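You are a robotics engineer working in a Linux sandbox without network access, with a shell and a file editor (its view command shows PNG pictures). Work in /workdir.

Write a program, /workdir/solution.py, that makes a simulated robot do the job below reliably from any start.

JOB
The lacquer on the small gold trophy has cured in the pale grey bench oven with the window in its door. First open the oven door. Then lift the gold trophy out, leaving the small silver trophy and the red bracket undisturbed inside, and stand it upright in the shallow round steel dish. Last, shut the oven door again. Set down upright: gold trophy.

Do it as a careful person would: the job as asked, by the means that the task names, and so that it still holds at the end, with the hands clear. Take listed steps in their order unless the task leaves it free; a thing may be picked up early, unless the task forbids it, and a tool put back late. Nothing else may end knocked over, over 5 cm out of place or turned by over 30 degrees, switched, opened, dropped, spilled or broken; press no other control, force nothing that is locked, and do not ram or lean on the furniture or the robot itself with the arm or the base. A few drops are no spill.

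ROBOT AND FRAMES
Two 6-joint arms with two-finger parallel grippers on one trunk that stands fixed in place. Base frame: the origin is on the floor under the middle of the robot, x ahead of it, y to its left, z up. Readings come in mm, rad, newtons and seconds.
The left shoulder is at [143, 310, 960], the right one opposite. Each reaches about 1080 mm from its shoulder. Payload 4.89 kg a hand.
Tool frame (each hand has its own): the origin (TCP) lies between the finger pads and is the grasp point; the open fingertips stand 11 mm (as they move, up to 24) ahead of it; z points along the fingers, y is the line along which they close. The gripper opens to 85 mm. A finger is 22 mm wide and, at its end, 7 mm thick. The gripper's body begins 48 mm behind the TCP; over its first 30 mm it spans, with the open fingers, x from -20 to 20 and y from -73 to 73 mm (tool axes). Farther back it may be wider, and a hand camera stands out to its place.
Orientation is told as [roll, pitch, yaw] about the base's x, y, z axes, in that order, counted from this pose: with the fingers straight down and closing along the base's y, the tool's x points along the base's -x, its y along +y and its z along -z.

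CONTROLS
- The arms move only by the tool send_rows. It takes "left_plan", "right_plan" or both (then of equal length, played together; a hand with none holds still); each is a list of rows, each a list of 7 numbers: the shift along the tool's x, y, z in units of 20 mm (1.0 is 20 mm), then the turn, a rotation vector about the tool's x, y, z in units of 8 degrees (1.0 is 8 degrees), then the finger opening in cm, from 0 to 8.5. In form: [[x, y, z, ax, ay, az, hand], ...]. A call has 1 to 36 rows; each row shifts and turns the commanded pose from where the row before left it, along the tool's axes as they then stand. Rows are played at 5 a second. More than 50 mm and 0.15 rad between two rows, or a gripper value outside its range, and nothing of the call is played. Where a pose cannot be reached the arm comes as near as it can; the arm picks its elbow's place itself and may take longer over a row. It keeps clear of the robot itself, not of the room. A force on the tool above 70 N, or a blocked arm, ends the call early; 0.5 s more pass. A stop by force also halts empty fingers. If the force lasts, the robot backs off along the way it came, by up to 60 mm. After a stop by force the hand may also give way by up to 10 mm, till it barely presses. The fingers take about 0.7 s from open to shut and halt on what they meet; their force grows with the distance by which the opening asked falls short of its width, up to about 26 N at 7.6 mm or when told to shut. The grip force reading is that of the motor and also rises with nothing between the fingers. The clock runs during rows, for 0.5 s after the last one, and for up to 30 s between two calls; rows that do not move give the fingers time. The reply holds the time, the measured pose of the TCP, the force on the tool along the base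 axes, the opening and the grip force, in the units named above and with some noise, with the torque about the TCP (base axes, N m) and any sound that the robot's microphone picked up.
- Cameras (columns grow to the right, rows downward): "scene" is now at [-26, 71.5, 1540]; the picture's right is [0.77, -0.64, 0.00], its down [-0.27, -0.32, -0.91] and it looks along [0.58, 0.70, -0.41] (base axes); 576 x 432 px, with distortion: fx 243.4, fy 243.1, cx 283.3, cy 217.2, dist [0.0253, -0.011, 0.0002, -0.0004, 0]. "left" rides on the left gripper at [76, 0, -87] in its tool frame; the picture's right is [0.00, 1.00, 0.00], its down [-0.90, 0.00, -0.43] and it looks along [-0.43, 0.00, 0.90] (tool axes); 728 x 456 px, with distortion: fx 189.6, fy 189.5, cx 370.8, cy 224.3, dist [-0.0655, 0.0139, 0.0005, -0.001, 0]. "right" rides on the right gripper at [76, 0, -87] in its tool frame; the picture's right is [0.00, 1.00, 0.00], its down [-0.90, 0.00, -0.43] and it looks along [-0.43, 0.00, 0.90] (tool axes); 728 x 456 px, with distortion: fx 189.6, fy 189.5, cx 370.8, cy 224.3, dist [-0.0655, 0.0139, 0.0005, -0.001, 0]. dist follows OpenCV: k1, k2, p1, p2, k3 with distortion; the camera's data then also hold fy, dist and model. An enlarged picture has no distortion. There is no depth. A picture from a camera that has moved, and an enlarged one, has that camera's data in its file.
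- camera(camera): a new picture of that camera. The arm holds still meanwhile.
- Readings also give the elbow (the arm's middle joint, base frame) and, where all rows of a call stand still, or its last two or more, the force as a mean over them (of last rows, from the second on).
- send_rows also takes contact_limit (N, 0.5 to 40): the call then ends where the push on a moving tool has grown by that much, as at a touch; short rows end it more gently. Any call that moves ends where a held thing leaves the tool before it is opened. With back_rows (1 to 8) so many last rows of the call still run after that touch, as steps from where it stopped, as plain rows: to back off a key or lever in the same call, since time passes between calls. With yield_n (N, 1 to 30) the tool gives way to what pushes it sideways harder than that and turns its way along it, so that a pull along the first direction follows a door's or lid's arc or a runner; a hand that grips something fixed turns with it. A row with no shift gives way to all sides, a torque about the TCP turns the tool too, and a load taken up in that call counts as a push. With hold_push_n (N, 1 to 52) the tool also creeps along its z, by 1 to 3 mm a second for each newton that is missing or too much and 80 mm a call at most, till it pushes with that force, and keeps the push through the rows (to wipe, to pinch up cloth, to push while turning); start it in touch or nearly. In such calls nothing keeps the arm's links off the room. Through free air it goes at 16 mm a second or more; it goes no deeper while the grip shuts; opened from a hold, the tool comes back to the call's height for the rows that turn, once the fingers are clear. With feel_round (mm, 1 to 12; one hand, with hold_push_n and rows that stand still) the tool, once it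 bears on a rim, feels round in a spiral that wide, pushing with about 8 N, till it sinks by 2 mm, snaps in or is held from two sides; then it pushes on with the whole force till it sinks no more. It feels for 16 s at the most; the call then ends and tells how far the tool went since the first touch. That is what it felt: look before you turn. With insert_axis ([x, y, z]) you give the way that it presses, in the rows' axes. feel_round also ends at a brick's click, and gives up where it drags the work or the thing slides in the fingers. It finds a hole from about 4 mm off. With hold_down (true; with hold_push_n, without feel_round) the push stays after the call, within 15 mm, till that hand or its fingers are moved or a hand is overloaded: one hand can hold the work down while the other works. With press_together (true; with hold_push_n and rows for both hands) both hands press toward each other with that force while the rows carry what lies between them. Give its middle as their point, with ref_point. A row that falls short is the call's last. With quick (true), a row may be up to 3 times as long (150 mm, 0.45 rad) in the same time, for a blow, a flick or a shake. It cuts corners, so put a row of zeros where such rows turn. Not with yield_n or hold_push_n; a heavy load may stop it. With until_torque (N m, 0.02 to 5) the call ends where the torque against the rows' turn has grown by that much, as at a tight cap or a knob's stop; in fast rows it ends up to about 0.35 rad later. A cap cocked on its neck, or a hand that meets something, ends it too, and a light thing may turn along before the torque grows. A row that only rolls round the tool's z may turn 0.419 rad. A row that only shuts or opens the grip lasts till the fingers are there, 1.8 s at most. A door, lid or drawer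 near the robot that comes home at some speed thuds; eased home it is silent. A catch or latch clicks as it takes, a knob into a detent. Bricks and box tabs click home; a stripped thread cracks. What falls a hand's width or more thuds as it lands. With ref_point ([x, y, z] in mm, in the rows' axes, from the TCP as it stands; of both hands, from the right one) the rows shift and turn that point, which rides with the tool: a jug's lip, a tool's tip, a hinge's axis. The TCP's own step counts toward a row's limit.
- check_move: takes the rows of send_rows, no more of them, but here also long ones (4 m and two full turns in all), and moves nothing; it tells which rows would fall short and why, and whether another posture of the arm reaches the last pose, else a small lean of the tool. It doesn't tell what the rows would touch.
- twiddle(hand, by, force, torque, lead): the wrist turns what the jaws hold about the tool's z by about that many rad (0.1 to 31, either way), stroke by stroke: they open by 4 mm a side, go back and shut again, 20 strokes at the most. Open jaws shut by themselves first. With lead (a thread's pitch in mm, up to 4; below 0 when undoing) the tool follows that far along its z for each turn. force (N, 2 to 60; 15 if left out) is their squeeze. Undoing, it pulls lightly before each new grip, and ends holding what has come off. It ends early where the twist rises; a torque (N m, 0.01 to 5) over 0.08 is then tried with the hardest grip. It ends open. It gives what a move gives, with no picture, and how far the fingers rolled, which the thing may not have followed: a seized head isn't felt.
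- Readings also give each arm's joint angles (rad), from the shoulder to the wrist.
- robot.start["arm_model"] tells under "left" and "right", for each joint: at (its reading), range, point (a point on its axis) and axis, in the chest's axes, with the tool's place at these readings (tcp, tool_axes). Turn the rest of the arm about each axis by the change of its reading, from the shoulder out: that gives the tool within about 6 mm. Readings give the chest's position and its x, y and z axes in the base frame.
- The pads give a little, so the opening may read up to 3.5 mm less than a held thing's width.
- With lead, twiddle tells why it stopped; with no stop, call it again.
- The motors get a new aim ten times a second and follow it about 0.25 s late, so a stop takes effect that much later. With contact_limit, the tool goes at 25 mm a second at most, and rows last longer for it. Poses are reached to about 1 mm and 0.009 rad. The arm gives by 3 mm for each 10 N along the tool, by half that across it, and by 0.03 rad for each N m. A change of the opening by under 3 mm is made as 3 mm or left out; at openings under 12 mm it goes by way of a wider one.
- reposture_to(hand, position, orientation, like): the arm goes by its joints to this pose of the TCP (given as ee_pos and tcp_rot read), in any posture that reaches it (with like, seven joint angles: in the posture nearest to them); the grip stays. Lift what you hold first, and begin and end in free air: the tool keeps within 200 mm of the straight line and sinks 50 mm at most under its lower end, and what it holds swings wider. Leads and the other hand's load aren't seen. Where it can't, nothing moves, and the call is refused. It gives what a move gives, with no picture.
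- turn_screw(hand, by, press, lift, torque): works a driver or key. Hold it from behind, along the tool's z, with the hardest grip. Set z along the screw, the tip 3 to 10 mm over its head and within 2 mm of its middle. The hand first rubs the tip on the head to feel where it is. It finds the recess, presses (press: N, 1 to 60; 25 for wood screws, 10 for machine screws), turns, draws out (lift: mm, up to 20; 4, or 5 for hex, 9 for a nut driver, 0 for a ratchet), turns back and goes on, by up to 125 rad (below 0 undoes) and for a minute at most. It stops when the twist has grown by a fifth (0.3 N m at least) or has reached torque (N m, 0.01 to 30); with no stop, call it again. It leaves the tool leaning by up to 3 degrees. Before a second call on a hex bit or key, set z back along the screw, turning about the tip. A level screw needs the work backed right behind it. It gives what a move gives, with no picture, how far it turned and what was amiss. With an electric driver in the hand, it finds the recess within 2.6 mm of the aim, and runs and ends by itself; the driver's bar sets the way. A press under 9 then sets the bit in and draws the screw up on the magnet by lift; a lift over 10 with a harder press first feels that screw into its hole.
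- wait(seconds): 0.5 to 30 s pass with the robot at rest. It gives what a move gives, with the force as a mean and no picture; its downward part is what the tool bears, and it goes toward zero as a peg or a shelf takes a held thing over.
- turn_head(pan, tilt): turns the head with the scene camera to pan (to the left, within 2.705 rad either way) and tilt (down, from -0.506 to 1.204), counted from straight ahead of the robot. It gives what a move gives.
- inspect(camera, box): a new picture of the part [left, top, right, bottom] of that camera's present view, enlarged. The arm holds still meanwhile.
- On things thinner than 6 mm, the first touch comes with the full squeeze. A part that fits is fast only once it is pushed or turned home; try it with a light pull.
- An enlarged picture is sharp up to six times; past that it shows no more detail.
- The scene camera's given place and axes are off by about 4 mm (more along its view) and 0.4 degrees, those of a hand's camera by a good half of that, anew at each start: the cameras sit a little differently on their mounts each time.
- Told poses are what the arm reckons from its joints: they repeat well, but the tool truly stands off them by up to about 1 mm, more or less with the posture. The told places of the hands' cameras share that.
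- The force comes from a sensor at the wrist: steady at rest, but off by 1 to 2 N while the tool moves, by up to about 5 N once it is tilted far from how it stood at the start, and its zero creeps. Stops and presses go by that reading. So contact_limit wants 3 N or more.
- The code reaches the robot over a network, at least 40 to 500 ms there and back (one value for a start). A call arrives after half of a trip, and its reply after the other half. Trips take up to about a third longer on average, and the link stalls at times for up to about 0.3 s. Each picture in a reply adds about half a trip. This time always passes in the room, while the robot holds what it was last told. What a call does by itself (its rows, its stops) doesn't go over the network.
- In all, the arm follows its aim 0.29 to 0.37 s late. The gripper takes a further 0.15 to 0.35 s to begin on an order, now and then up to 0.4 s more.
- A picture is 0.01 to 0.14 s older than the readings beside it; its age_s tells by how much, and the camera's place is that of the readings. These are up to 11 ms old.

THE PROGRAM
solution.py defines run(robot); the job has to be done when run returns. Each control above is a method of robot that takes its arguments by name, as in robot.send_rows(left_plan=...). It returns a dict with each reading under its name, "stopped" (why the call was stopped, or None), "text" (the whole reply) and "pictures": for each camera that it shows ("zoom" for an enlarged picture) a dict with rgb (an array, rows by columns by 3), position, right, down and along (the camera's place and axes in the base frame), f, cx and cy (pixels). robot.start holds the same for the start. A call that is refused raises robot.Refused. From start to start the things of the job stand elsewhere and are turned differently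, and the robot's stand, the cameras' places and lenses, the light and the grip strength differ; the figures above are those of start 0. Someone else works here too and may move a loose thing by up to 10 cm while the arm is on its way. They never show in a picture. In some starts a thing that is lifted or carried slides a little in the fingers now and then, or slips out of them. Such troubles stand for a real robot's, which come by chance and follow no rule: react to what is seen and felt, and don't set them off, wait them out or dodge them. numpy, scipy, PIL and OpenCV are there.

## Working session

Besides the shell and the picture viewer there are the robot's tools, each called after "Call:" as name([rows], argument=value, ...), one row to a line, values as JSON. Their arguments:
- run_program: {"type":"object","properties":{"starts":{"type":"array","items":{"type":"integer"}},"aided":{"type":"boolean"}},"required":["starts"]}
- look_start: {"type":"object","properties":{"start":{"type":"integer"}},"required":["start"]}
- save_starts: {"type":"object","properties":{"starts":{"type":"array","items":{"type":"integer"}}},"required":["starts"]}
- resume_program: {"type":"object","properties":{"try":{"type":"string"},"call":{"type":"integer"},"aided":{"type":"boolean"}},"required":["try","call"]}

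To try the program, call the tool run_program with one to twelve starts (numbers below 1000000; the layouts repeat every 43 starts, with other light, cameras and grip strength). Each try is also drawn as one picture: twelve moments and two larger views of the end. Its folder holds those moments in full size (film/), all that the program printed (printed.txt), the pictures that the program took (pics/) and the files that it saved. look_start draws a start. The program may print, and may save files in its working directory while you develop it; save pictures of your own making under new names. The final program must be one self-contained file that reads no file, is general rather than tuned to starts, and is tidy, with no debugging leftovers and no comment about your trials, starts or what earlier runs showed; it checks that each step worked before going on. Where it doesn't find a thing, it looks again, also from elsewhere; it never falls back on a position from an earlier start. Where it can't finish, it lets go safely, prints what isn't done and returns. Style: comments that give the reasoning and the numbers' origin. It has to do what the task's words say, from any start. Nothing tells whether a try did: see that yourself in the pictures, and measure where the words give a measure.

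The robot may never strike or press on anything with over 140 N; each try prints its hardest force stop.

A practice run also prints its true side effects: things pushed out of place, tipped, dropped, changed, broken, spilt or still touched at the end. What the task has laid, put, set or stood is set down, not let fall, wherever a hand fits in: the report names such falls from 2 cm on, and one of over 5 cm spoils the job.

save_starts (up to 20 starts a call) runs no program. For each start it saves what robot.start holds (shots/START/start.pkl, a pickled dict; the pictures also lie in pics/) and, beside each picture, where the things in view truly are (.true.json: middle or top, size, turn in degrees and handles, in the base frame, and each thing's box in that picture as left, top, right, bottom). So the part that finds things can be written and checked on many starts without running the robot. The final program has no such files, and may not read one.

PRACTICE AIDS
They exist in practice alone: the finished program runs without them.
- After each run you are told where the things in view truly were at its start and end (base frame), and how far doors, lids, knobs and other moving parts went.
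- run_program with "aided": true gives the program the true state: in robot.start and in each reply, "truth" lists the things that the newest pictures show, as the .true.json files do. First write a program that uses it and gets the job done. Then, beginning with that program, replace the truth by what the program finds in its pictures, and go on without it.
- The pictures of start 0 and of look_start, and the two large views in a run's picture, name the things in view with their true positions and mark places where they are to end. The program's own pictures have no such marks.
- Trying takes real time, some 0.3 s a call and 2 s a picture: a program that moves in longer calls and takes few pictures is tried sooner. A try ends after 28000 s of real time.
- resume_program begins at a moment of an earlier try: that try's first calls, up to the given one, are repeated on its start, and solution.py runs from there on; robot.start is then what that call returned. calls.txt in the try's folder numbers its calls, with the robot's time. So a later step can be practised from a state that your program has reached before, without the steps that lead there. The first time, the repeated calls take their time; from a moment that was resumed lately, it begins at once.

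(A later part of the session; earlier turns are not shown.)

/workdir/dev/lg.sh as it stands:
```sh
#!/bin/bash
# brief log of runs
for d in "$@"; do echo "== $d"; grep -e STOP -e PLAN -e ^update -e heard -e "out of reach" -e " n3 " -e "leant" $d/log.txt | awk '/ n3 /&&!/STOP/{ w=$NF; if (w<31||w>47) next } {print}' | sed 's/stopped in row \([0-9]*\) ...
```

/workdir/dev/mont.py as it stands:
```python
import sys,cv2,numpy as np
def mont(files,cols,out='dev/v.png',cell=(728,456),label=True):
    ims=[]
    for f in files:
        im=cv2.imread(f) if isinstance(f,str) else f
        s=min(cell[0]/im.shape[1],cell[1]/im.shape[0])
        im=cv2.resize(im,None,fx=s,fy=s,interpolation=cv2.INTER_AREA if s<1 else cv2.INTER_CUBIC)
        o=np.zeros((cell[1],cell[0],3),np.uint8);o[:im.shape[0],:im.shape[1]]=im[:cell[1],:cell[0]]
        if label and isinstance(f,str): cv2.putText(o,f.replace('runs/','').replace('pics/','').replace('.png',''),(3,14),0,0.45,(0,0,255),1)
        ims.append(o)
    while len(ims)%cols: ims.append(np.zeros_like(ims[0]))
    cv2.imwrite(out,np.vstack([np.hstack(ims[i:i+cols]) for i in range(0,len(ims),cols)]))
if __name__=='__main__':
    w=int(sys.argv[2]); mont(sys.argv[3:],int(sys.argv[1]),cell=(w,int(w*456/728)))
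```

```bash
cd /workdir && grep -A8 "#42 " runs/028_start46/log.txt | cut -c1-150; grep -A8 "#43 " runs/028_start59/log.txt | cut -c1-150;  grep -B6 -A12 "#52 " runs/028_start53/log.txt | cut -c1-150; ls runs/028_start46/pics | grep png | tail -5; ls runs/028_start59/pics | grep png | tail -5;  ls runs/028_start53/pics | grep png | tr '\n' ' '
```

```text
  #42 123s r send n3  [ 918.1  169.9 1105.9] F [1.0, 0.4, 1.3] w 44.8  
  #43 look right gripped
 path ends [ 9.  18.5] [80 78] n26 room 9.0 1.2s
  #44 127s r send n5 cl [ 908.   166.3 1123.2] F [1.7, 0.8, -1.5] w 44.8  
  #45 129s r send n24  [ 821.   127.9 1140.1] F [1.5, 0.7, 0.6] w 0.0 STOP stopped in row 5 (right hand): the held thing left the tool; the commanded 
  #46 look scene lost
  #47 look right lost
 path ends [58.  70.4] [ 93 156] n23 room 58.0 0.2s
  #48 137s r send n22  [ 448.8 -272.7 1370.2] F [0.8, 1.3, 1.3] w 0.0  
  #43 127s r send n3  [ 862.5   91.6 1074.8] F [4.2, -2.5, 0.2] w 40.3  
  #44 look right gripped
 path ends [ 4.7 18.5] [84 78] n29 room 4.7 1.1s
  #45 131s r send n7 cl [ 857.7   78.6 1088.9] F [3.3, 0.7, -2.1] w 40.3  
  #46 136s r send n25  [ 676.6 -280.6 1076.6] F [4.7, 0.2, 0.1] w 0.0 STOP stopped in row 21 (right hand): the held thing left the tool; the commanded
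  #47 look scene lost
  #48 look right lost
 path ends [73.3 70.4] [164 156] n22 room 50.4 0.2s
  #49 146s r send n36  [ 448.9 -272.6 1370.2] F [4.9, -0.4, 0.6] w 0.0  
  #48 149s r send n5  [ 919.4  -41.5 1104.4] F [-0.6, 1.7, 0.0] w 68.4  
  #49 look right near
update [ 230. -295.   96.] 0 [ 133. -259.   96.] [ 153.  -151.     0.6] [-100. -482.    4.]
 path ends [11.9  2.9] [73 74] n41 room 2.9 1.9s
  #50 158s r send n31  [ 966.4  -58.6 1120.2] F [-0.5, 1.8, -0.5] w 68.4  
  #51 160s r send n9 cl [ 971.3  -74.8 1108.3] F [-0.4, 1.8, -0.2] w 68.4  
  #52 163s r send n3  [ 971.8  -74.6 1108.3] F [-0.8, 1.5, -0.2] w 46.4  
  #53 look right gripped
 path ends [4.4 9. ] [80 81] n85 room 1.4 3.8s
  #54 170s r send n9 cl [ 961.3  -61.  1122.4] F [-0.6, 1.6, -2.6] w 46.4  
  #55 173s r send n9  [ 950.6  -37.4 1120.7] F [-0.5, 1.5, -2.6] w 46.4  
  #56 181s r send n36 cl [ 904.8  -77.  1121.8] F [-0.8, 1.5, -2.4] w 46.4  
  #57 186s r send n23 cl [ 839.2  -73.7 1124.5] F [-0.5, 1.6, -2.9] w 46.4  
  #58 189s r send n10  [ 801.1   -9.  1118. ] F [-0.8, 1.6, -2.5] w 46.4  
  #59 look right held
  #60 look scene held
update [  59. -229.  105.] 2 [ 110. -256.   96.] [ 153.  -151.     0.6] [-100. -482.    4.]
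  #61 191s r send n1 cl [ 802.2   -9.1 1112.4] F [-0.8, 1.7, -2.7] w 46.4  
  #62 193s r send n13 cl [ 801.3   -9.  1108.4] F [-0.6, 2.1, 0.2] w 46.4 STOP stopped in row 8 (right hand): the force on the tool changed by as much
051_zoom.png
053_zoom.png
057_zoom.png
061_zoom.png
062_zoom.png
053_zoom.png
058_zoom.png
062_zoom.png
063_zoom.png
077_zoom.png
000_left.png 000_right.png 000_scene.png 006_scene.png 007_zoom.png 010_zoom.png 013_zoom.png 026_zoom.png 027_zoom.png 030_zoom.png 031_zoom.png 035_zoom.png 036_zoom.png 039_zoom.png 040_zoom.png 042_zoom.png 044_zoom.png 060_zoom.png 062_zoom.png 065_zoom.png 070_zoom.png 078_zoom.png 079_zoom.png 085_zoom.png 088_zoom.png 102_zoom.png 104_zoom.png 106_zoom.png 110_zoom.png 113_zoom.png 114_zoom.png 120_zoom.png 122_zoom.png 133_zoom.png 
```

```bash
cd /workdir && python3 dev/mont.py 3 520 runs/028_start46/pics/0{57,61,62}_zoom.png runs/028_start59/pics/0{53,58}_zoom.png runs/028_start53/pics/0{65,70,78,79}_zoom.png
```

```text
(no output)
```

View /workdir/dev/v.png

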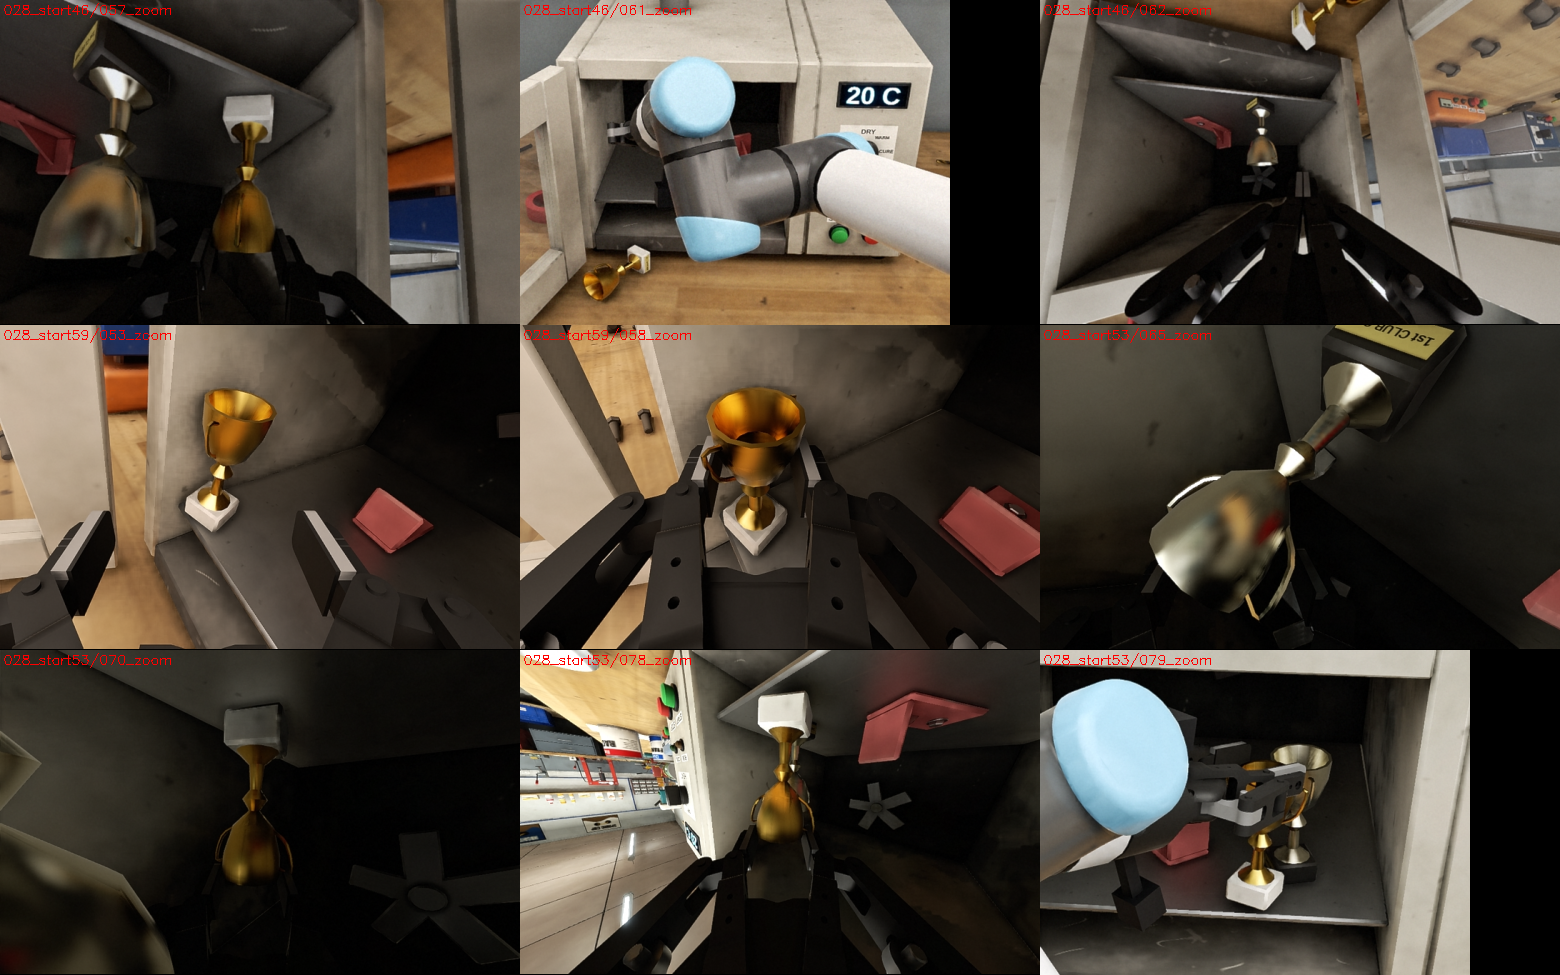

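Call:
run_program(starts=[44,48,50,52,54,56,57,60,61,66,70,74], aided=true)

```text
start 44: the program ran to its end; ended at 171 s after 63 calls; force stops 0; side effects: none; picture: runs/029_start44/film.png
truly, at the start (base frame, mm): curing oven door middle [815.0, 30.0, 1074.0], turned to 0.0 degrees (shut 0.0, open 110.0); trophy middle [884.0, -20.0, 1048.0], turned -155.0 degrees; steel parts dish middle [823.0, -395.0, 913.0], turned 85.0 degrees; trophy middle [1021.0, -70.0, 1048.0], turned 153.0 degrees; powdered bracket middle [999.0, 130.0, 1018.0], turned -60.0 degrees
truly, at the end (base frame, mm): curing oven door middle [815.0, 30.0, 1074.0], turned to 0.0 degrees (shut 0.0, open 110.0); trophy middle [818.0, -396.0, 956.0], turned -136.0 degrees; steel parts dish middle [823.0, -395.0, 913.0], turned 85.0 degrees; trophy middle [1021.0, -70.0, 1048.0], turned 153.0 degrees; powdered bracket middle [999.0, 130.0, 1018.0], turned -60.0 degrees
truly, parts that move: curing oven door turns from 0 (shut) to 110 (open) degrees: 0 at the start, 0 to 108.9 on the way, 0 at the end; curing oven heat dial turns from 0 (shut) to 90 (open) degrees: 0 at the start, 0 to 0 on the way, 0 at the end; curing oven start button slides from 0 (shut) to 5 (open) mm: -0 at the start, -0 to -0 on the way, -0 at the end; curing oven stop button slides from 0 (shut) to 5 (open) mm: -0 at the start, -0 to -0 on the way, -0 at the end; curing oven fan turns from 0 (shut) to 360 (open) degrees: 0 at the start, 0 to 0 on the way, 0 at the end; paint shaker start button slides from 0 (shut) to 5 (open) mm: -0 at the start, -0 to -0 on the way, -0 at the end; paint shaker stop button slides from 0 (shut) to 5 (open) mm: -0 at the start, -0 to -0 on the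 way, -0 at the end; shaker cradle slides from -15 (shut) to 15 (open) mm: -0 at the start, -0 to -0 on the way, -0 at the end

start 48: the program crashed; ended at 150 s after 57 calls; force stops 4, the hardest at 96 N; side effects: trophy tipped; oven door is still touched; picture: runs/029_start48/film.png
truly, at the start (base frame, mm): curing oven door middle [865.0, 80.0, 1074.0], turned to 0.0 degrees (shut 0.0, open 110.0); trophy middle [941.0, 167.0, 1048.0], turned 90.0 degrees; steel parts dish middle [962.0, -365.0, 913.0], turned -44.0 degrees; trophy middle [1021.0, 21.0, 1048.0], turned 65.0 degrees; powdered bracket middle [937.0, 35.0, 1018.0], turned -8.0 degrees
truly, at the end (base frame, mm): curing oven door middle [724.0, 134.0, 1074.0], turned to 49.5 degrees (shut 0.0, open 110.0); trophy middle [824.0, -39.0, 919.0], turned 62.0 degrees; steel parts dish middle [962.0, -365.0, 913.0], turned -44.0 degrees; trophy middle [1021.0, 21.0, 1048.0], turned 65.0 degrees; powdered bracket middle [937.0, 35.0, 1018.0], turned -8.0 degrees; curing oven heat dial middle [868.0, -175.0, 1100.0], turned to 0.0 degrees (shut 0.0, open 90.0); curing oven start button middle [871.0, -150.0, 960.0], slid to -0.0 (shut 0.0, open 5.0); curing oven stop button middle [871.0, -200.0, 960.0], slid to -0.0 (shut 0.0, open 5.0)
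truly, parts that move: curing oven door turns from 0 (shut) to 110 (open) degrees: 0 at the start, 0 to 108.9 on the way, 49.5 at the end; curing oven heat dial turns from 0 (shut) to 90 (open) degrees: 0 at the start, 0 to 0 on the way, 0 at the end; curing oven start button slides from 0 (shut) to 5 (open) mm: -0 at the start, -0 to -0 on the way, -0 at the end; curing oven stop button slides from 0 (shut) to 5 (open) mm: -0 at the start, -0 to -0 on the way, -0 at the end; curing oven fan turns from 0 (shut) to 360 (open) degrees: 0 at the start, 0 to 0 on the way, 0 at the end
NOT DONE: carry stopped
Traceback (most recent call last):
  File "solution.py", line 1111, in run
    Job(robot).run()
    ~~~~~~~~~~~~~~^^
  File "solution.py", line 1106, in run
    self.park(self.swing_door(0.0))
    ~~~~~~~~~^^^^^^^^^^^^^^^^^^^^^^
  File "solution.py", line 954, in park
    self.go(arm, home_pose(arm.posture))
    ~~~~~~~^^^^^^^^^^^^^^^^^^^^^^^^^^^^^
  File "solution.py", line 950, in go
    raise Trouble(f"the {arm.hand} arm was stopped again and again")
<run_path>.Trouble: the left arm was stopped again and again

start 50: the program crashed; ended at 159 s after 67 calls; force stops 4, the hardest at 108 N; side effects: oven door is still touched; picture: runs/029_start50/film.png
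truly, at the start (base frame, mm): curing oven door middle [765.0, -21.0, 1074.0], turned to 0.0 degrees (shut 0.0, open 110.0); trophy middle [819.0, -50.0, 1048.0], turned 169.0 degrees; steel parts dish middle [711.0, -259.0, 913.0], turned -123.0 degrees; trophy middle [956.0, 63.0, 1048.0], turned 169.0 degrees; powdered bracket middle [865.0, 63.0, 1018.0], turned -174.0 degrees
truly, at the end (base frame, mm): curing oven door middle [666.0, 2.0, 1074.0], turned to 32.8 degrees (shut 0.0, open 110.0); trophy middle [761.0, -102.0, 952.0], turned 173.0 degrees; steel parts dish middle [711.0, -259.0, 913.0], turned -123.0 degrees; trophy middle [956.0, 63.0, 1048.0], turned 169.0 degrees; powdered bracket middle [865.0, 63.0, 1018.0], turned -174.0 degrees; curing oven heat dial middle [768.0, -275.0, 1100.0], turned to 0.0 degrees (shut 0.0, open 90.0); curing oven start button middle [771.0, -250.0, 960.0], slid to -0.0 (shut 0.0, open 5.0); curing oven stop button middle [771.0, -300.0, 960.0], slid to -0.0 (shut 0.0, open 5.0)
truly, parts that move: curing oven door turns from 0 (shut) to 110 (open) degrees: 0 at the start, 0 to 108.9 on the way, 32.8 at the end; curing oven heat dial turns from 0 (shut) to 90 (open) degrees: 0 at the start, 0 to 0 on the way, 0 at the end; curing oven start button slides from 0 (shut) to 5 (open) mm: -0 at the start, -0 to -0 on the way, -0 at the end; curing oven stop button slides from 0 (shut) to 5 (open) mm: -0 at the start, -0 to -0 on the way, -0 at the end; curing oven fan turns from 0 (shut) to 360 (open) degrees: 0 at the start, 0 to 0 on the way, 0 at the end
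NOT DONE: carry stopped
Traceback (most recent call last):
  File "solution.py", line 1111, in run
    Job(robot).run()
    ~~~~~~~~~~~~~~^^
  File "solution.py", line 1106, in run
    self.park(self.swing_door(0.0))
    ~~~~~~~~~^^^^^^^^^^^^^^^^^^^^^^
  File "solution.py", line 954, in park
    self.go(arm, home_pose(arm.posture))
    ~~~~~~~^^^^^^^^^^^^^^^^^^^^^^^^^^^^^
  File "solution.py", line 950, in go
    raise Trouble(f"the {arm.hand} arm was stopped again and again")
<run_path>.Trouble: the left arm was stopped again and again

start 52: the program ran to its end; ended at 182 s after 63 calls; force stops 0; side effects: none; picture: runs/029_start52/film.png
truly, at the start (base frame, mm): curing oven door middle [865.0, 79.0, 1074.0], turned to 0.0 degrees (shut 0.0, open 110.0); trophy middle [989.0, 158.0, 1048.0], turned 114.0 degrees; steel parts dish middle [804.0, -328.0, 913.0], turned 92.0 degrees; trophy middle [1108.0, 79.0, 1048.0], turned 171.0 degrees; powdered bracket middle [956.0, 69.0, 1018.0], turned 152.0 degrees; curing oven heat dial middle [868.0, -175.0, 1100.0], turned to 0.0 degrees (shut 0.0, open 90.0)
truly, at the end (base frame, mm): curing oven door middle [865.0, 79.0, 1074.0], turned to -0.0 degrees (shut 0.0, open 110.0); trophy middle [803.0, -327.0, 956.0], turned 66.0 degrees; steel parts dish middle [804.0, -328.0, 913.0], turned 92.0 degrees; trophy middle [1108.0, 79.0, 1048.0], turned 171.0 degrees; powdered bracket middle [956.0, 69.0, 1018.0], turned 152.0 degrees
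truly, parts that move: curing oven door turns from 0 (shut) to 110 (open) degrees: 0 at the start, 0 to 109.2 on the way, -0 at the end; curing oven heat dial turns from 0 (shut) to 90 (open) degrees: 0 at the start, 0 to 0 on the way, 0 at the end; curing oven start button slides from 0 (shut) to 5 (open) mm: -0 at the start, -0 to -0 on the way, -0 at the end; curing oven stop button slides from 0 (shut) to 5 (open) mm: -0 at the start, -0 to -0 on the way, -0 at the end; curing oven fan turns from 0 (shut) to 360 (open) degrees: 0 at the start, 0 to 0 on the way, 0 at the end; axle nuts drawer slides from 0 (shut) to 115 (open) mm: 0 at the start, 0 to 0 on the way, 0 at the end; paint shaker start button slides from 0 (shut) to 5 (open) mm: -0 at the start, -0 to -0 on the way, -0 at the end; paint shaker stop button slides from 0 (shut) to 5 (open) mm: -0 at the start, -0 to -0 on the way, -0 at the end

start 54: the program ran to its end; ended at 159 s after 59 calls; force stops 0; side effects: trophy tipped; picture: runs/029_start54/film.png
truly, at the start (base frame, mm): curing oven door middle [865.0, -21.0, 1074.0], turned to 0.0 degrees (shut 0.0, open 110.0); trophy middle [960.0, 18.0, 1048.0], turned 40.0 degrees; steel parts dish middle [828.0, -549.0, 913.0], turned 88.0 degrees; trophy middle [1036.0, -102.0, 1048.0], turned -63.0 degrees; powdered bracket middle [1095.0, -13.0, 1018.0], turned -3.0 degrees
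truly, at the end (base frame, mm): curing oven door middle [865.0, -21.0, 1074.0], turned to 0.0 degrees (shut 0.0, open 110.0); trophy middle [833.0, -375.0, 919.0], turned -33.0 degrees; steel parts dish middle [828.0, -549.0, 913.0], turned 88.0 degrees; trophy middle [1036.0, -102.0, 1048.0], turned -63.0 degrees; powdered bracket middle [1095.0, -13.0, 1018.0], turned -3.0 degrees
truly, parts that move: curing oven door turns from 0 (shut) to 110 (open) degrees: 0 at the start, 0 to 108.9 on the way, 0 at the end; curing oven heat dial turns from 0 (shut) to 90 (open) degrees: 0 at the start, 0 to 0 on the way, 0 at the end; curing oven start button slides from 0 (shut) to 5 (open) mm: -0 at the start, -0 to -0 on the way, -0 at the end; curing oven stop button slides from 0 (shut) to 5 (open) mm: -0 at the start, -0 to -0 on the way, -0 at the end; curing oven fan turns from 0 (shut) to 360 (open) degrees: 0 at the start, 0 to 0 on the way, 0 at the end; paint shaker start button slides from 0 (shut) to 5 (open) mm: -0 at the start, -0 to -0 on the way, -0 at the end; paint shaker stop button slides from 0 (shut) to 5 (open) mm: -0 at the start, -0 to -0 on the way, -0 at the end; shaker clamp turns from 0 (shut) to 100 (open) degrees: -0 at the start, -0 to -0 on the way, -0 at the end
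NOT DONE: carry stopped

start 56: the program crashed; ended at 147 s after 52 calls; force stops 0; side effects: trophy tipped; oven door is still touched; picture: runs/029_start56/film.png
truly, at the start (base frame, mm): curing oven door middle [865.0, 280.0, 1074.0], turned to 0.0 degrees (shut 0.0, open 110.0); trophy middle [1020.0, 223.0, 1048.0], turned 16.0 degrees; steel parts dish middle [753.0, -117.0, 913.0], turned -20.0 degrees; trophy middle [936.0, 299.0, 1048.0], turned -58.0 degrees; powdered bracket middle [1075.0, 374.0, 1018.0], turned 110.0 degrees
truly, at the end (base frame, mm): curing oven door middle [679.0, 510.0, 1074.0], turned to 110.0 degrees (shut 0.0, open 110.0); trophy middle [814.0, 27.0, 919.0], turned 52.0 degrees; steel parts dish middle [753.0, -117.0, 913.0], turned -20.0 degrees; trophy middle [936.0, 299.0, 1048.0], turned -58.0 degrees; powdered bracket middle [1075.0, 374.0, 1018.0], turned 110.0 degrees; tarnished bolt middle [760.0, 699.0, 910.0], turned -90.0 degrees
truly, parts that move: curing oven door turns from 0 (shut) to 110 (open) degrees: 0 at the start, 0 to 110 on the way, 110 at the end; curing oven heat dial turns from 0 (shut) to 90 (open) degrees: 0 at the start, 0 to 0 on the way, 0 at the end; curing oven start button slides from 0 (shut) to 5 (open) mm: -0 at the start, -0 to -0 on the way, -0 at the end; curing oven stop button slides from 0 (shut) to 5 (open) mm: -0 at the start, -0 to -0 on the way, -0 at the end; curing oven fan turns from 0 (shut) to 360 (open) degrees: 0 at the start, 0 to 0 on the way, 0 at the end; wing nuts drawer slides from 0 (shut) to 115 (open) mm: 0 at the start, 0 to 0 on the way, 0 at the end; dome nuts drawer slides from 0 (shut) to 115 (open) mm: 0 at the start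, 0 to 0 on the way, 0 at the end; axle nuts drawer slides from 0 (shut) to 115 (open) mm: 0 at the start, 0 to 0 on the way, 0 at the end
NOT DONE: carry stopped
Traceback (most recent call last):
  File "solution.py", line 1111, in run
    Job(robot).run()
    ~~~~~~~~~~~~~~^^
  File "solution.py", line 1106, in run
    self.park(self.swing_door(0.0))
              ~~~~~~~~~~~~~~~^^^^^
  File "solution.py", line 1021, in swing_door
    self.go(arm, swing.poses[0])
    ~~~~~~~^^^^^^^^^^^^^^^^^^^^^
  File "solution.py", line 950, in go
    raise Trouble(f"the {arm.hand} arm was stopped again and again")
<run_path>.Trouble: the left arm was stopped again and again

start 57: the program ran to its end; ended at 187 s after 63 calls; force stops 0; side effects: none; picture: runs/029_start57/film.png
truly, at the start (base frame, mm): curing oven door middle [765.0, 79.0, 1074.0], turned to 0.0 degrees (shut 0.0, open 110.0); trophy middle [957.0, 122.0, 1048.0], turned -1.0 degrees; steel parts dish middle [831.0, -326.0, 913.0], turned 63.0 degrees; trophy middle [897.0, -30.0, 1048.0], turned -143.0 degrees; powdered bracket middle [875.0, 108.0, 1018.0], turned 76.0 degrees; curing oven heat dial middle [768.0, -175.0, 1100.0], turned to 0.0 degrees (shut 0.0, open 90.0)
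truly, at the end (base frame, mm): curing oven door middle [765.0, 79.0, 1074.0], turned to -0.0 degrees (shut 0.0, open 110.0); trophy middle [832.0, -326.0, 956.0], turned 46.0 degrees; steel parts dish middle [831.0, -326.0, 913.0], turned 63.0 degrees; trophy middle [897.0, -30.0, 1048.0], turned -143.0 degrees; powdered bracket middle [875.0, 108.0, 1018.0], turned 76.0 degrees; curing oven heat dial middle [768.0, -175.0, 1100.0], turned to 0.0 degrees (shut 0.0, open 90.0)
truly, parts that move: curing oven door turns from 0 (shut) to 110 (open) degrees: 0 at the start, 0 to 108.8 on the way, -0 at the end; curing oven heat dial turns from 0 (shut) to 90 (open) degrees: 0 at the start, 0 to 0 on the way, 0 at the end; curing oven start button slides from 0 (shut) to 5 (open) mm: -0 at the start, -0 to -0 on the way, -0 at the end; curing oven stop button slides from 0 (shut) to 5 (open) mm: -0 at the start, -0 to -0 on the way, -0 at the end; curing oven fan turns from 0 (shut) to 360 (open) degrees: 0 at the start, 0 to 0 on the way, 0 at the end; wing nuts drawer slides from 0 (shut) to 115 (open) mm: -0 at the start, -0 to -0 on the way, -0 at the end; axle nuts drawer slides from 0 (shut) to 115 (open) mm: 0 at the start, 0 to 0 on the way, 0 at the end; dome nuts drawer slides from 0 (shut) to 115 (open) mm: 0 at the start, 0 to 0 on the way, 0 at the end

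start 60: the program ran to its end; ended at 181 s after 63 calls; force stops 0; side effects: none; picture: runs/029_start60/film.png
truly, at the start (base frame, mm): curing oven door middle [765.0, 179.0, 1074.0], turned to 0.0 degrees (shut 0.0, open 110.0); trophy middle [892.0, 178.0, 1048.0], turned -177.0 degrees; steel parts dish middle [721.0, -339.0, 913.0], turned 117.0 degrees; trophy middle [993.0, 105.0, 1048.0], turned 103.0 degrees; powdered bracket middle [947.0, 252.0, 1018.0], turned -7.0 degrees; curing oven heat dial middle [768.0, -75.0, 1100.0], turned to 0.0 degrees (shut 0.0, open 90.0)
truly, at the end (base frame, mm): curing oven door middle [765.0, 179.0, 1074.0], turned to 0.0 degrees (shut 0.0, open 110.0); trophy middle [720.0, -339.0, 956.0], turned 167.0 degrees; steel parts dish middle [721.0, -339.0, 913.0], turned 117.0 degrees; trophy middle [993.0, 105.0, 1048.0], turned 103.0 degrees; powdered bracket middle [947.0, 252.0, 1018.0], turned -7.0 degrees
truly, parts that move: curing oven door turns from 0 (shut) to 110 (open) degrees: 0 at the start, 0 to 108.7 on the way, 0 at the end; curing oven heat dial turns from 0 (shut) to 90 (open) degrees: 0 at the start, 0 to 0 on the way, 0 at the end; curing oven start button slides from 0 (shut) to 5 (open) mm: -0 at the start, -0 to -0 on the way, -0 at the end; curing oven stop button slides from 0 (shut) to 5 (open) mm: -0 at the start, -0 to -0 on the way, -0 at the end; curing oven fan turns from 0 (shut) to 360 (open) degrees: 0 at the start, 0 to 0 on the way, 0 at the end; wing nuts drawer slides from 0 (shut) to 115 (open) mm: 0 at the start, 0 to 0 on the way, 0 at the end; paint shaker start button slides from 0 (shut) to 5 (open) mm: -0 at the start, -0 to -0 on the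 way, -0 at the end; paint shaker stop button slides from 0 (shut) to 5 (open) mm: -0 at the start, -0 to -0 on the way, -0 at the end

start 61: the program ran to its end; ended at 357 s after 90 calls; force stops 0; side effects: none; picture: runs/029_start61/film.png
truly, at the start (base frame, mm): curing oven door middle [815.0, -71.0, 1074.0], turned to 0.0 degrees (shut 0.0, open 110.0); trophy middle [922.0, -192.0, 1048.0], turned 149.0 degrees; steel parts dish middle [717.0, -355.0, 913.0], turned 118.0 degrees; trophy middle [884.0, -11.0, 1048.0], turned 57.0 degrees; powdered bracket middle [989.0, -72.0, 1018.0], turned -93.0 degrees
truly, at the end (base frame, mm): curing oven door middle [815.0, -71.0, 1074.0], turned to -0.0 degrees (shut 0.0, open 110.0); trophy middle [922.0, -192.0, 1048.0], turned 149.0 degrees; steel parts dish middle [717.0, -355.0, 913.0], turned 118.0 degrees; trophy middle [884.0, -11.0, 1048.0], turned 57.0 degrees; powdered bracket middle [989.0, -72.0, 1018.0], turned -93.0 degrees
truly, parts that move: curing oven door turns from 0 (shut) to 110 (open) degrees: 0 at the start, 0 to 108.9 on the way, -0 at the end; curing oven heat dial turns from 0 (shut) to 90 (open) degrees: 0 at the start, 0 to 0 on the way, 0 at the end; curing oven start button slides from 0 (shut) to 5 (open) mm: -0 at the start, -0 to -0 on the way, -0 at the end; curing oven stop button slides from 0 (shut) to 5 (open) mm: -0 at the start, -0 to -0 on the way, -0 at the end; curing oven fan turns from 0 (shut) to 360 (open) degrees: 0 at the start, 0 to 0 on the way, 0 at the end

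start 66: the program ran to its end; ended at 191 s after 63 calls; force stops 0; side effects: none; picture: runs/029_start66/film.png
truly, at the start (base frame, mm): curing oven door middle [765.0, 29.0, 1074.0], turned to 0.0 degrees (shut 0.0, open 110.0); trophy middle [974.0, 56.0, 1048.0], turned 113.0 degrees; steel parts dish middle [843.0, -438.0, 913.0], turned 4.0 degrees; trophy middle [914.0, -33.0, 1048.0], turned 98.0 degrees; powdered bracket middle [959.0, 131.0, 1018.0], turned -158.0 degrees; curing oven heat dial middle [768.0, -225.0, 1100.0], turned to 0.0 degrees (shut 0.0, open 90.0); curing oven stop button middle [771.0, -250.0, 960.0], slid to -0.0 (shut 0.0, open 5.0); curing oven start button middle [771.0, -200.0, 960.0], slid to -0.0 (shut 0.0, open 5.0); paint shaker start button middle [811.0, -540.0, 935.0], slid to -0.0 (shut 0.0, open 5.0)
truly, at the end (base frame, mm): curing oven door middle [765.0, 29.0, 1074.0], turned to 0.0 degrees (shut 0.0, open 110.0); trophy middle [843.0, -439.0, 956.0], turned 79.0 degrees; steel parts dish middle [843.0, -438.0, 913.0], turned 4.0 degrees; trophy middle [914.0, -33.0, 1048.0], turned 98.0 degrees; powdered bracket middle [959.0, 131.0, 1018.0], turned -158.0 degrees; curing oven heat dial middle [768.0, -225.0, 1100.0], turned to 0.0 degrees (shut 0.0, open 90.0)
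truly, parts that move: curing oven door turns from 0 (shut) to 110 (open) degrees: 0 at the start, 0 to 108.8 on the way, 0 at the end; curing oven heat dial turns from 0 (shut) to 90 (open) degrees: 0 at the start, 0 to 0 on the way, 0 at the end; curing oven stop button slides from 0 (shut) to 5 (open) mm: -0 at the start, -0 to -0 on the way, -0 at the end; curing oven start button slides from 0 (shut) to 5 (open) mm: -0 at the start, -0 to -0 on the way, -0 at the end; paint shaker start button slides from 0 (shut) to 5 (open) mm: -0 at the start, -0 to -0 on the way, -0 at the end; curing oven fan turns from 0 (shut) to 360 (open) degrees: 0 at the start, 0 to 0 on the way, 0 at the end; wing nuts drawer slides from 0 (shut) to 115 (open) mm: 0 at the start, 0 to 0 on the way, 0 at the end; axle nuts drawer slides from 0 (shut) to 115 (open) mm: 0 at the start, 0 to 0 on the way, 0 at the end

start 70: the program ran to its end; ended at 177 s after 63 calls; force stops 0; side effects: none; picture: runs/029_start70/film.png
truly, at the start (base frame, mm): curing oven door middle [815.0, -20.0, 1074.0], turned to 0.0 degrees (shut 0.0, open 110.0); trophy middle [871.0, 79.0, 1048.0], turned 31.0 degrees; steel parts dish middle [725.0, -563.0, 913.0], turned 143.0 degrees; trophy middle [1019.0, -74.0, 1048.0], turned -122.0 degrees; powdered bracket middle [930.0, -84.0, 1018.0], turned -67.0 degrees
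truly, at the end (base frame, mm): curing oven door middle [815.0, -20.0, 1074.0], turned to 0.0 degrees (shut 0.0, open 110.0); trophy middle [725.0, -563.0, 956.0], turned -20.0 degrees; steel parts dish middle [725.0, -563.0, 913.0], turned 143.0 degrees; trophy middle [1019.0, -74.0, 1048.0], turned -122.0 degrees; powdered bracket middle [930.0, -84.0, 1018.0], turned -67.0 degrees
truly, parts that move: curing oven door turns from 0 (shut) to 110 (open) degrees: 0 at the start, 0 to 108.8 on the way, 0 at the end; curing oven heat dial turns from 0 (shut) to 90 (open) degrees: 0 at the start, 0 to 0 on the way, 0 at the end; curing oven start button slides from 0 (shut) to 5 (open) mm: -0 at the start, -0 to -0 on the way, -0 at the end; curing oven stop button slides from 0 (shut) to 5 (open) mm: -0 at the start, -0 to -0 on the way, -0 at the end; curing oven fan turns from 0 (shut) to 360 (open) degrees: 0 at the start, 0 to 0 on the way, 0 at the end; paint shaker start button slides from 0 (shut) to 5 (open) mm: -0 at the start, -0 to -0 on the way, -0 at the end; paint shaker stop button slides from 0 (shut) to 5 (open) mm: -0 at the start, -0 to -0 on the way, -0 at the end; shaker clamp arm turns from 0 (shut) to 100 (open) degrees: -0 at the start, -0 to -0 on the way, -0 at the end

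start 74: the program ran to its end; ended at 200 s after 63 calls; force stops 0; side effects: none; picture: runs/029_start74/film.png
truly, at the start (base frame, mm): curing oven door middle [815.0, 80.0, 1074.0], turned to 0.0 degrees (shut 0.0, open 110.0); trophy middle [883.0, 162.0, 1048.0], turned -75.0 degrees; steel parts dish middle [793.0, -478.0, 913.0], turned -36.0 degrees; trophy middle [1012.0, 16.0, 1048.0], turned 46.0 degrees; powdered bracket middle [1009.0, 171.0, 1018.0], turned -70.0 degrees; curing oven heat dial middle [818.0, -175.0, 1100.0], turned to 0.0 degrees (shut 0.0, open 90.0)
truly, at the end (base frame, mm): curing oven door middle [815.0, 80.0, 1074.0], turned to -0.0 degrees (shut 0.0, open 110.0); trophy middle [793.0, -478.0, 956.0], turned -107.0 degrees; steel parts dish middle [793.0, -478.0, 913.0], turned -36.0 degrees; trophy middle [1012.0, 16.0, 1048.0], turned 46.0 degrees; powdered bracket middle [1009.0, 171.0, 1018.0], turned -70.0 degrees
truly, parts that move: curing oven door turns from 0 (shut) to 110 (open) degrees: 0 at the start, 0 to 109.1 on the way, -0 at the end; curing oven heat dial turns from 0 (shut) to 90 (open) degrees: 0 at the start, 0 to 0 on the way, 0 at the end; curing oven start button slides from 0 (shut) to 5 (open) mm: -0 at the start, -0 to -0 on the way, -0 at the end; curing oven stop button slides from 0 (shut) to 5 (open) mm: -0 at the start, -0 to -0 on the way, -0 at the end; curing oven fan turns from 0 (shut) to 360 (open) degrees: 0 at the start, 0 to 0 on the way, 0 at the end; paint shaker start button slides from 0 (shut) to 5 (open) mm: -0 at the start, -0 to -0 on the way, -0 at the end; paint shaker stop button slides from 0 (shut) to 5 (open) mm: -0 at the start,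 -0 to -0 on the way, -0 at the end; shaker cradle slides from -15 (shut) to 15 (open) mm: -0 at the start, -0 to -0 on the way, -0 at the end
```

```bash
cd /workdir; dev/lg.sh runs/029* | grep -v -e "heard: click" | cut -c1-150
```

```text
== runs/029_start44
update [  81. -230.   96.] 0 [ 218. -280.   96.] [196. -80.  -1.] [  20. -605.    4.]
PLAN R u y-17 p 29 r   0 h 82 s 4 w85 [  20. -605.    4.]
update [  81. -230.   96.] 0 [ 218. -280.   96.] [196. -80.  -1.] [  20. -605.    4.]
  #42 112s r send n3  [ 880.9  -19.4 1079.9] F [-3.4, 2.6, 1.5] w 42.1  
update [  17. -606.   46.] 3 [ 218. -280.   96.] [196. -80.  -1.] [  20. -605.    4.]
  #49 125s r send n13 cl [ 819.4 -395.2  987.6] F [-2.4, 1.1, 1.9] w 41.2 STOP touch row 9
== runs/029_start48
update [ 88. -93.  96.] 0 [ 168. -239.   96.] [  84.  -225.    -0.1] [ 109. -625.    4.]
PLAN R u y 36 p 32 r   0 h 74 s 7 w76 [ 109. -625.    4.]
update [ 88. -93.  96.] 0 [ 168. -239.   96.] [  84.  -225.    -0.1] [ 109. -625.    4.]
  #42 109s r send n3  [ 936.4  163.3 1073.4] F [-0.8, -1.2, -0.7] w 42.1  
  #45 116s r send n31  [ 754.9  -55.1 1093.6] F [-0.3, -1.1, -0.8] w 32.8 STOP stopped in row 14 (right hand): the held thing left the tool; the comma
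  #53 142s l send n36  [ 710.3  -38.5 1083.9] F [-4.5, 11.7, -1.8] w 9.8 STOP stopped in row 36 (left hand): the force on the tool passed its limit at
  #55 147s l send n18  [ 636.2   28.4 1128.1] F [-0.2, 2.2, -1.4] w 46.4 STOP stopped in row 6 (left hand): the force on the tool passed its limit at 
  #56 149s l send n15  [ 601.1   55.7 1133.1] F [-0.3, 2.7, -1.2] w 44.9 STOP stopped in row 4 (left hand): the force on the tool passed its limit at 
  #57 150s l send n14  [ 573.9   82.3 1135.7] F [-0.6, 3.7, -0.2] w 37.4 STOP stopped in row 4 (left hand): the force on the tool passed its limit at 
    self.go(arm, home_pose(arm.posture))
    ~~~~~~~^^^^^^^^^^^^^^^^^^^^^^^^^^^^^
  File "solution.py", line 950, in go
    raise Trouble(f"the {arm.hand} arm was stopped again and again")
<run_path>.Trouble: the left arm was stopped again and again
== runs/029_start50
update [  66. -210.   96.] 0 [203. -97.  96.] [112. -97.  -3.] [ -42. -419.    4.]
PLAN R o y  2 p 14 r   0 h 81 s 5 w85 [ -42. -419.    4.]
update [  66. -210.   96.] 0 [203. -97.  96.] [112. -97.  -3.] [ -42. -419.    4.]
  #51 119s r send n3  [ 814.4  -50.3 1078.1] F [-1.8, -3.3, -1.4] w 44.1  
  #54 124s r send n12  [ 685.7 -145.8 1088.1] F [-0.4, -2.5, -0.7] w 18.5 STOP stopped in row 7 (right hand): the held thing left the tool; the comman
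  #63 152s l send n10  [ 683.7 -163.6 1082.9] F [-4.8, 2.7, 4.0] w 9.7 STOP stopped in row 7 (left hand): the force on the tool passed its limit at 80
  #65 156s l send n22  [ 611.2 -126.2 1097.9] F [-0.7, -2.0, 2.8] w 35.7 STOP stopped in row 6 (left hand): the force on the tool passed its limit at 
  #66 158s l send n19  [ 582.6 -107.2 1104.1] F [-3.0, -4.8, 1.9] w 34.9 STOP stopped in row 4 (left hand): the force on the tool passed its limit at 
  #67 159s l send n18  [ 556.5  -89.1 1109.3] F [-4.5, -5.1, 6.7] w 33.6 STOP stopped in row 3 (left hand): the force on the tool passed its limit at 
    self.go(arm, home_pose(arm.posture))
    ~~~~~~~^^^^^^^^^^^^^^^^^^^^^^^^^^^^^
  File "solution.py", line 950, in go
    raise Trouble(f"the {arm.hand} arm was stopped again and again")
<run_path>.Trouble: the left arm was stopped again and again
== runs/029_start52
update [ 136. -102.   96.] 0 [ 255. -181.   96.] [ 103.  -191.     2.7] [ -49. -588.    4.]
PLAN L u y 33 p 22 r   1 h 88 s 9 w85 [ -49. -588.    4.]
update [ 136. -102.   96.] 0 [ 255. -181.   96.] [ 103.  -191.     2.7] [ -49. -588.    4.]
  #42 119s l send n3  [ 982.   153.7 1087.2] F [-0.8, 2.6, -2.0] w 44.5  
update [ -49. -587.   46.] 1 [ 255. -181.   96.] [ 103.  -191.     2.7] [ -49. -588.    4.]
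  #49 134s l send n13 cl [ 795.9 -325.1  995.2] F [0.7, 0.3, -0.7] w 44.5 STOP touch row 8
== runs/029_start54
update [ 107. -142.   96.] 0 [ 183. -262.   96.] [ 242.  -173.    -0.1] [ -25. -709.    4.]
PLAN R u y 28 p 27 r  -0 h 81 s 3 w85 [ -25. -709.    4.]
update [ 107. -142.   96.] 0 [ 183. -262.   96.] [ 242.  -173.    -0.1] [ -25. -709.    4.]
  #42 109s r send n3  [ 956.8   16.7 1079.1] F [-0.1, 0.0, 1.0] w 43.7  
  #45 117s r send n28  [ 761.7 -394.2 1084.8] F [-0.7, -0.3, 1.7] w 0.0 STOP stopped in row 22 (right hand): the held thing left the tool; the command
NOT DONE: carry stopped
== runs/029_start56
update [ 167. -237.   96.] 0 [  83. -161.   96.] [222.  -86.    1.9] [-100. -577.    4.]
PLAN L u y -8 p 20 r   2 h101 s 5 w79 [-100. -577.    4.]
update [ 167. -237.   96.] 0 [  83. -161.   96.] [222.  -86.    1.9] [-100. -577.    4.]
  #42 117s l send n3  [1014.6  223.8 1098.3] F [-0.8, -2.0, 2.0] w 46.3  
  #45 126s l send n31  [ 737.8    8.7 1100.6] F [-1.3, -1.4, 1.0] w 17.5 STOP stopped in row 26 (left hand): the held thing left the tool; the command
  #50 139s l send n36 cl [ 505.2  456.2 1160.7] F [-5.0, -9.4, 2.5] w 29.5 STOP touch row 10
  #51 143s l send n36 cl [ 498.3  459.3 1182.1] F [-4.2, -7.5, 0.9] w 30.0 STOP touch row 15
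  #52 147s l send n36 cl [ 496.8  460.7 1138.1] F [-4.7, -10.6, -0.1] w 29.5 STOP touch row 13
    self.go(arm, swing.poses[0])
    ~~~~~~~^^^^^^^^^^^^^^^^^^^^^
  File "solution.py", line 950, in go
    raise Trouble(f"the {arm.hand} arm was stopped again and again")
<run_path>.Trouble: the left arm was stopped again and again
== runs/029_start57
update [ 204. -138.   96.] 0 [ 144. -290.   96.] [ 122.  -152.     1.3] [  78. -586.    4.]
PLAN R u y -0 p 16 r  -1 h 99 s12 w67 [  78. -586.    4.]
update [ 204. -138.   96.] 0 [ 144. -290.   96.] [ 122.  -152.     1.3] [  78. -586.    4.]
  #42 124s r send n3  [ 945.2  122.2 1098.8] F [-3.0, 1.7, 1.1] w 43.2  
update [  79. -586.   46.] 0 [ 144. -290.   96.] [ 122.  -152.     1.3] [  78. -586.    4.]
  #49 140s r send n13 cl [ 823.  -333.9 1006.7] F [-0.9, 1.3, -1.5] w 43.2 STOP touch row 8
== runs/029_start60
update [ 139. -182.   96.] 0 [ 240. -255.   96.] [ 194.  -108.    -0.1] [ -32. -699.    4.]
PLAN L u y 14 p 27 r   0 h 78 s 5 w85 [ -32. -699.    4.]
update [ 139. -182.   96.] 0 [ 240. -255.   96.] [ 194.  -108.    -0.1] [ -32. -699.    4.]
  #42 116s l send n3  [ 886.6  177.4 1074.8] F [3.1, 0.5, 2.2] w 42.8  
update [ -32. -700.   46.] 0 [ 240. -255.   96.] [ 194.  -108.    -0.1] [ -32. -699.    4.]
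  #49 131s l send n13 cl [ 715.2 -338.5  982.4] F [2.5, 1.1, 2.0] w 42.8 STOP touch row 9
== runs/029_start61
update [ 119. -302.   96.] 0 [  81. -121.   96.] [ 186.  -182.    -1.6] [ -86. -465.    4.]
PLAN R u y-57 p 11 r  -0 h100 s16 w56 [ -86. -465.    4.]
update [ 119. -302.   96.] 0 [  81. -121.   96.] [ 186.  -182.    -1.6] [ -86. -465.    4.]
  #45 148s r send n11 cl [ 899.4 -167.4 1107.9] F [5.4, -3.4, 1.6] w 56.6  right hand out of reach, approached as far as the arm can: row 3 (row 3: th
update [ 119. -302.   96.] 0 [  81. -121.   96.] [ 186.  -182.    -1.6] [ -86. -465.    4.]
PLAN R u y-57 p 11 r  -1 h 99 s16 w57 [ -86. -465.    4.]
update [ 119. -302.   96.] 0 [  81. -121.   96.] [ 186.  -182.    -1.6] [ -86. -465.    4.]
  #57 205s r send n7 cl [ 902.6 -167.9 1104.1] F [5.2, -2.8, 1.9] w 56.6  right hand out of reach, approached as far as the arm can: row 3 (row 3: the
update [ 119. -302.   96.] 0 [  81. -121.   96.] [ 186.  -182.    -1.6] [ -86. -465.    4.]
PLAN R u y-56 p 11 r  -0 h 95 s16 w59 [ -86. -465.    4.]
update [ 119. -302.   96.] 0 [  81. -121.   96.] [ 186.  -182.    -1.6] [ -86. -465.    4.]
  #67 250s r send n26  [ 897.2 -162.4 1093.4] F [5.1, -3.2, 1.2] w 59.3  right hand out of reach, approached as far as the arm can: row 25 (row 25: th
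update [ 119. -302.   96.] 0 [  81. -121.   96.] [ 186.  -182.    -1.6] [ -86. -465.    4.]
PLAN R u y-57 p 11 r   1 h100 s16 w56 [ -86. -465.    4.]
update [ 119. -302.   96.] 0 [  81. -121.   96.] [ 186.  -182.    -1.6] [ -86. -465.    4.]
  #79 314s r send n12 cl [ 901.7 -164.7 1105.5] F [5.3, -3.2, 1.8] w 56.6  right hand out of reach, approached as far as the arm can: row 10 (row 10: 
update [ 119. -302.   96.] 0 [  81. -121.   96.] [ 186.  -182.    -1.6] [ -86. -465.    4.]
== runs/029_start66
update [ 221. -154.   96.] 0 [ 161. -243.   96.] [206.  -79.   -2.8] [  90. -648.    4.]
PLAN R u y-10 p 24 r   1 h 58 s 8 w62 [  90. -648.    4.]
update [ 221. -154.   96.] 0 [ 161. -243.   96.] [206.  -79.   -2.8] [  90. -648.    4.]
  #42 125s r send n3  [ 966.2   57.3 1057.7] F [-0.2, -4.7, 0.6] w 38.9  
update [  90. -649.   45.] 0 [ 161. -243.   96.] [206.  -79.   -2.8] [  90. -648.    4.]
  #49 142s r send n13 cl [ 838.2 -433.1  965.5] F [-0.2, -3.8, -0.4] w 38.9 STOP touch row 7
== runs/029_start70
update [ 68. -81.  96.] 0 [ 216. -234.   96.] [ 127.  -244.    -1.2] [ -78. -723.    4.]
PLAN R u y 51 p 23 r  -0 h 93 s 9 w79 [ -78. -723.    4.]
update [ 68. -81.  96.] 0 [ 216. -234.   96.] [ 127.  -244.    -1.2] [ -78. -723.    4.]
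  #42 116s r send n3  [ 865.4   73.3 1092. ] F [-0.1, -1.0, 0.3] w 46.2  
update [ -78. -722.   45.] 0 [ 216. -234.   96.] [ 127.  -244.    -1.2] [ -78. -723.    4.]
  #49 130s r send n13 cl [ 716.9 -562.8 1000.1] F [0.0, -0.5, 0.5] w 46.2 STOP touch row 6
== runs/029_start74
update [ 80. -98.  96.] 0 [ 209. -244.   96.] [206.  -89.   -1.2] [ -10. -738.    4.]
PLAN R u y 32 p 27 r  -0 h 85 s 4 w85 [ -10. -738.    4.]
update [ 80. -98.  96.] 0 [ 209. -244.   96.] [206.  -89.   -1.2] [ -10. -738.    4.]
  #42 130s r send n3  [ 879.9  159.5 1082.8] F [0.5, -2.1, 0.6] w 44.9  
update [ -10. -738.   45.] 0 [ 209. -244.   96.] [206.  -89.   -1.2] [ -10. -738.    4.]
  #49 147s r send n13 cl [ 788.9 -478.3  991.4] F [1.5, -2.5, 0.3] w 44.9 STOP touch row 8
```

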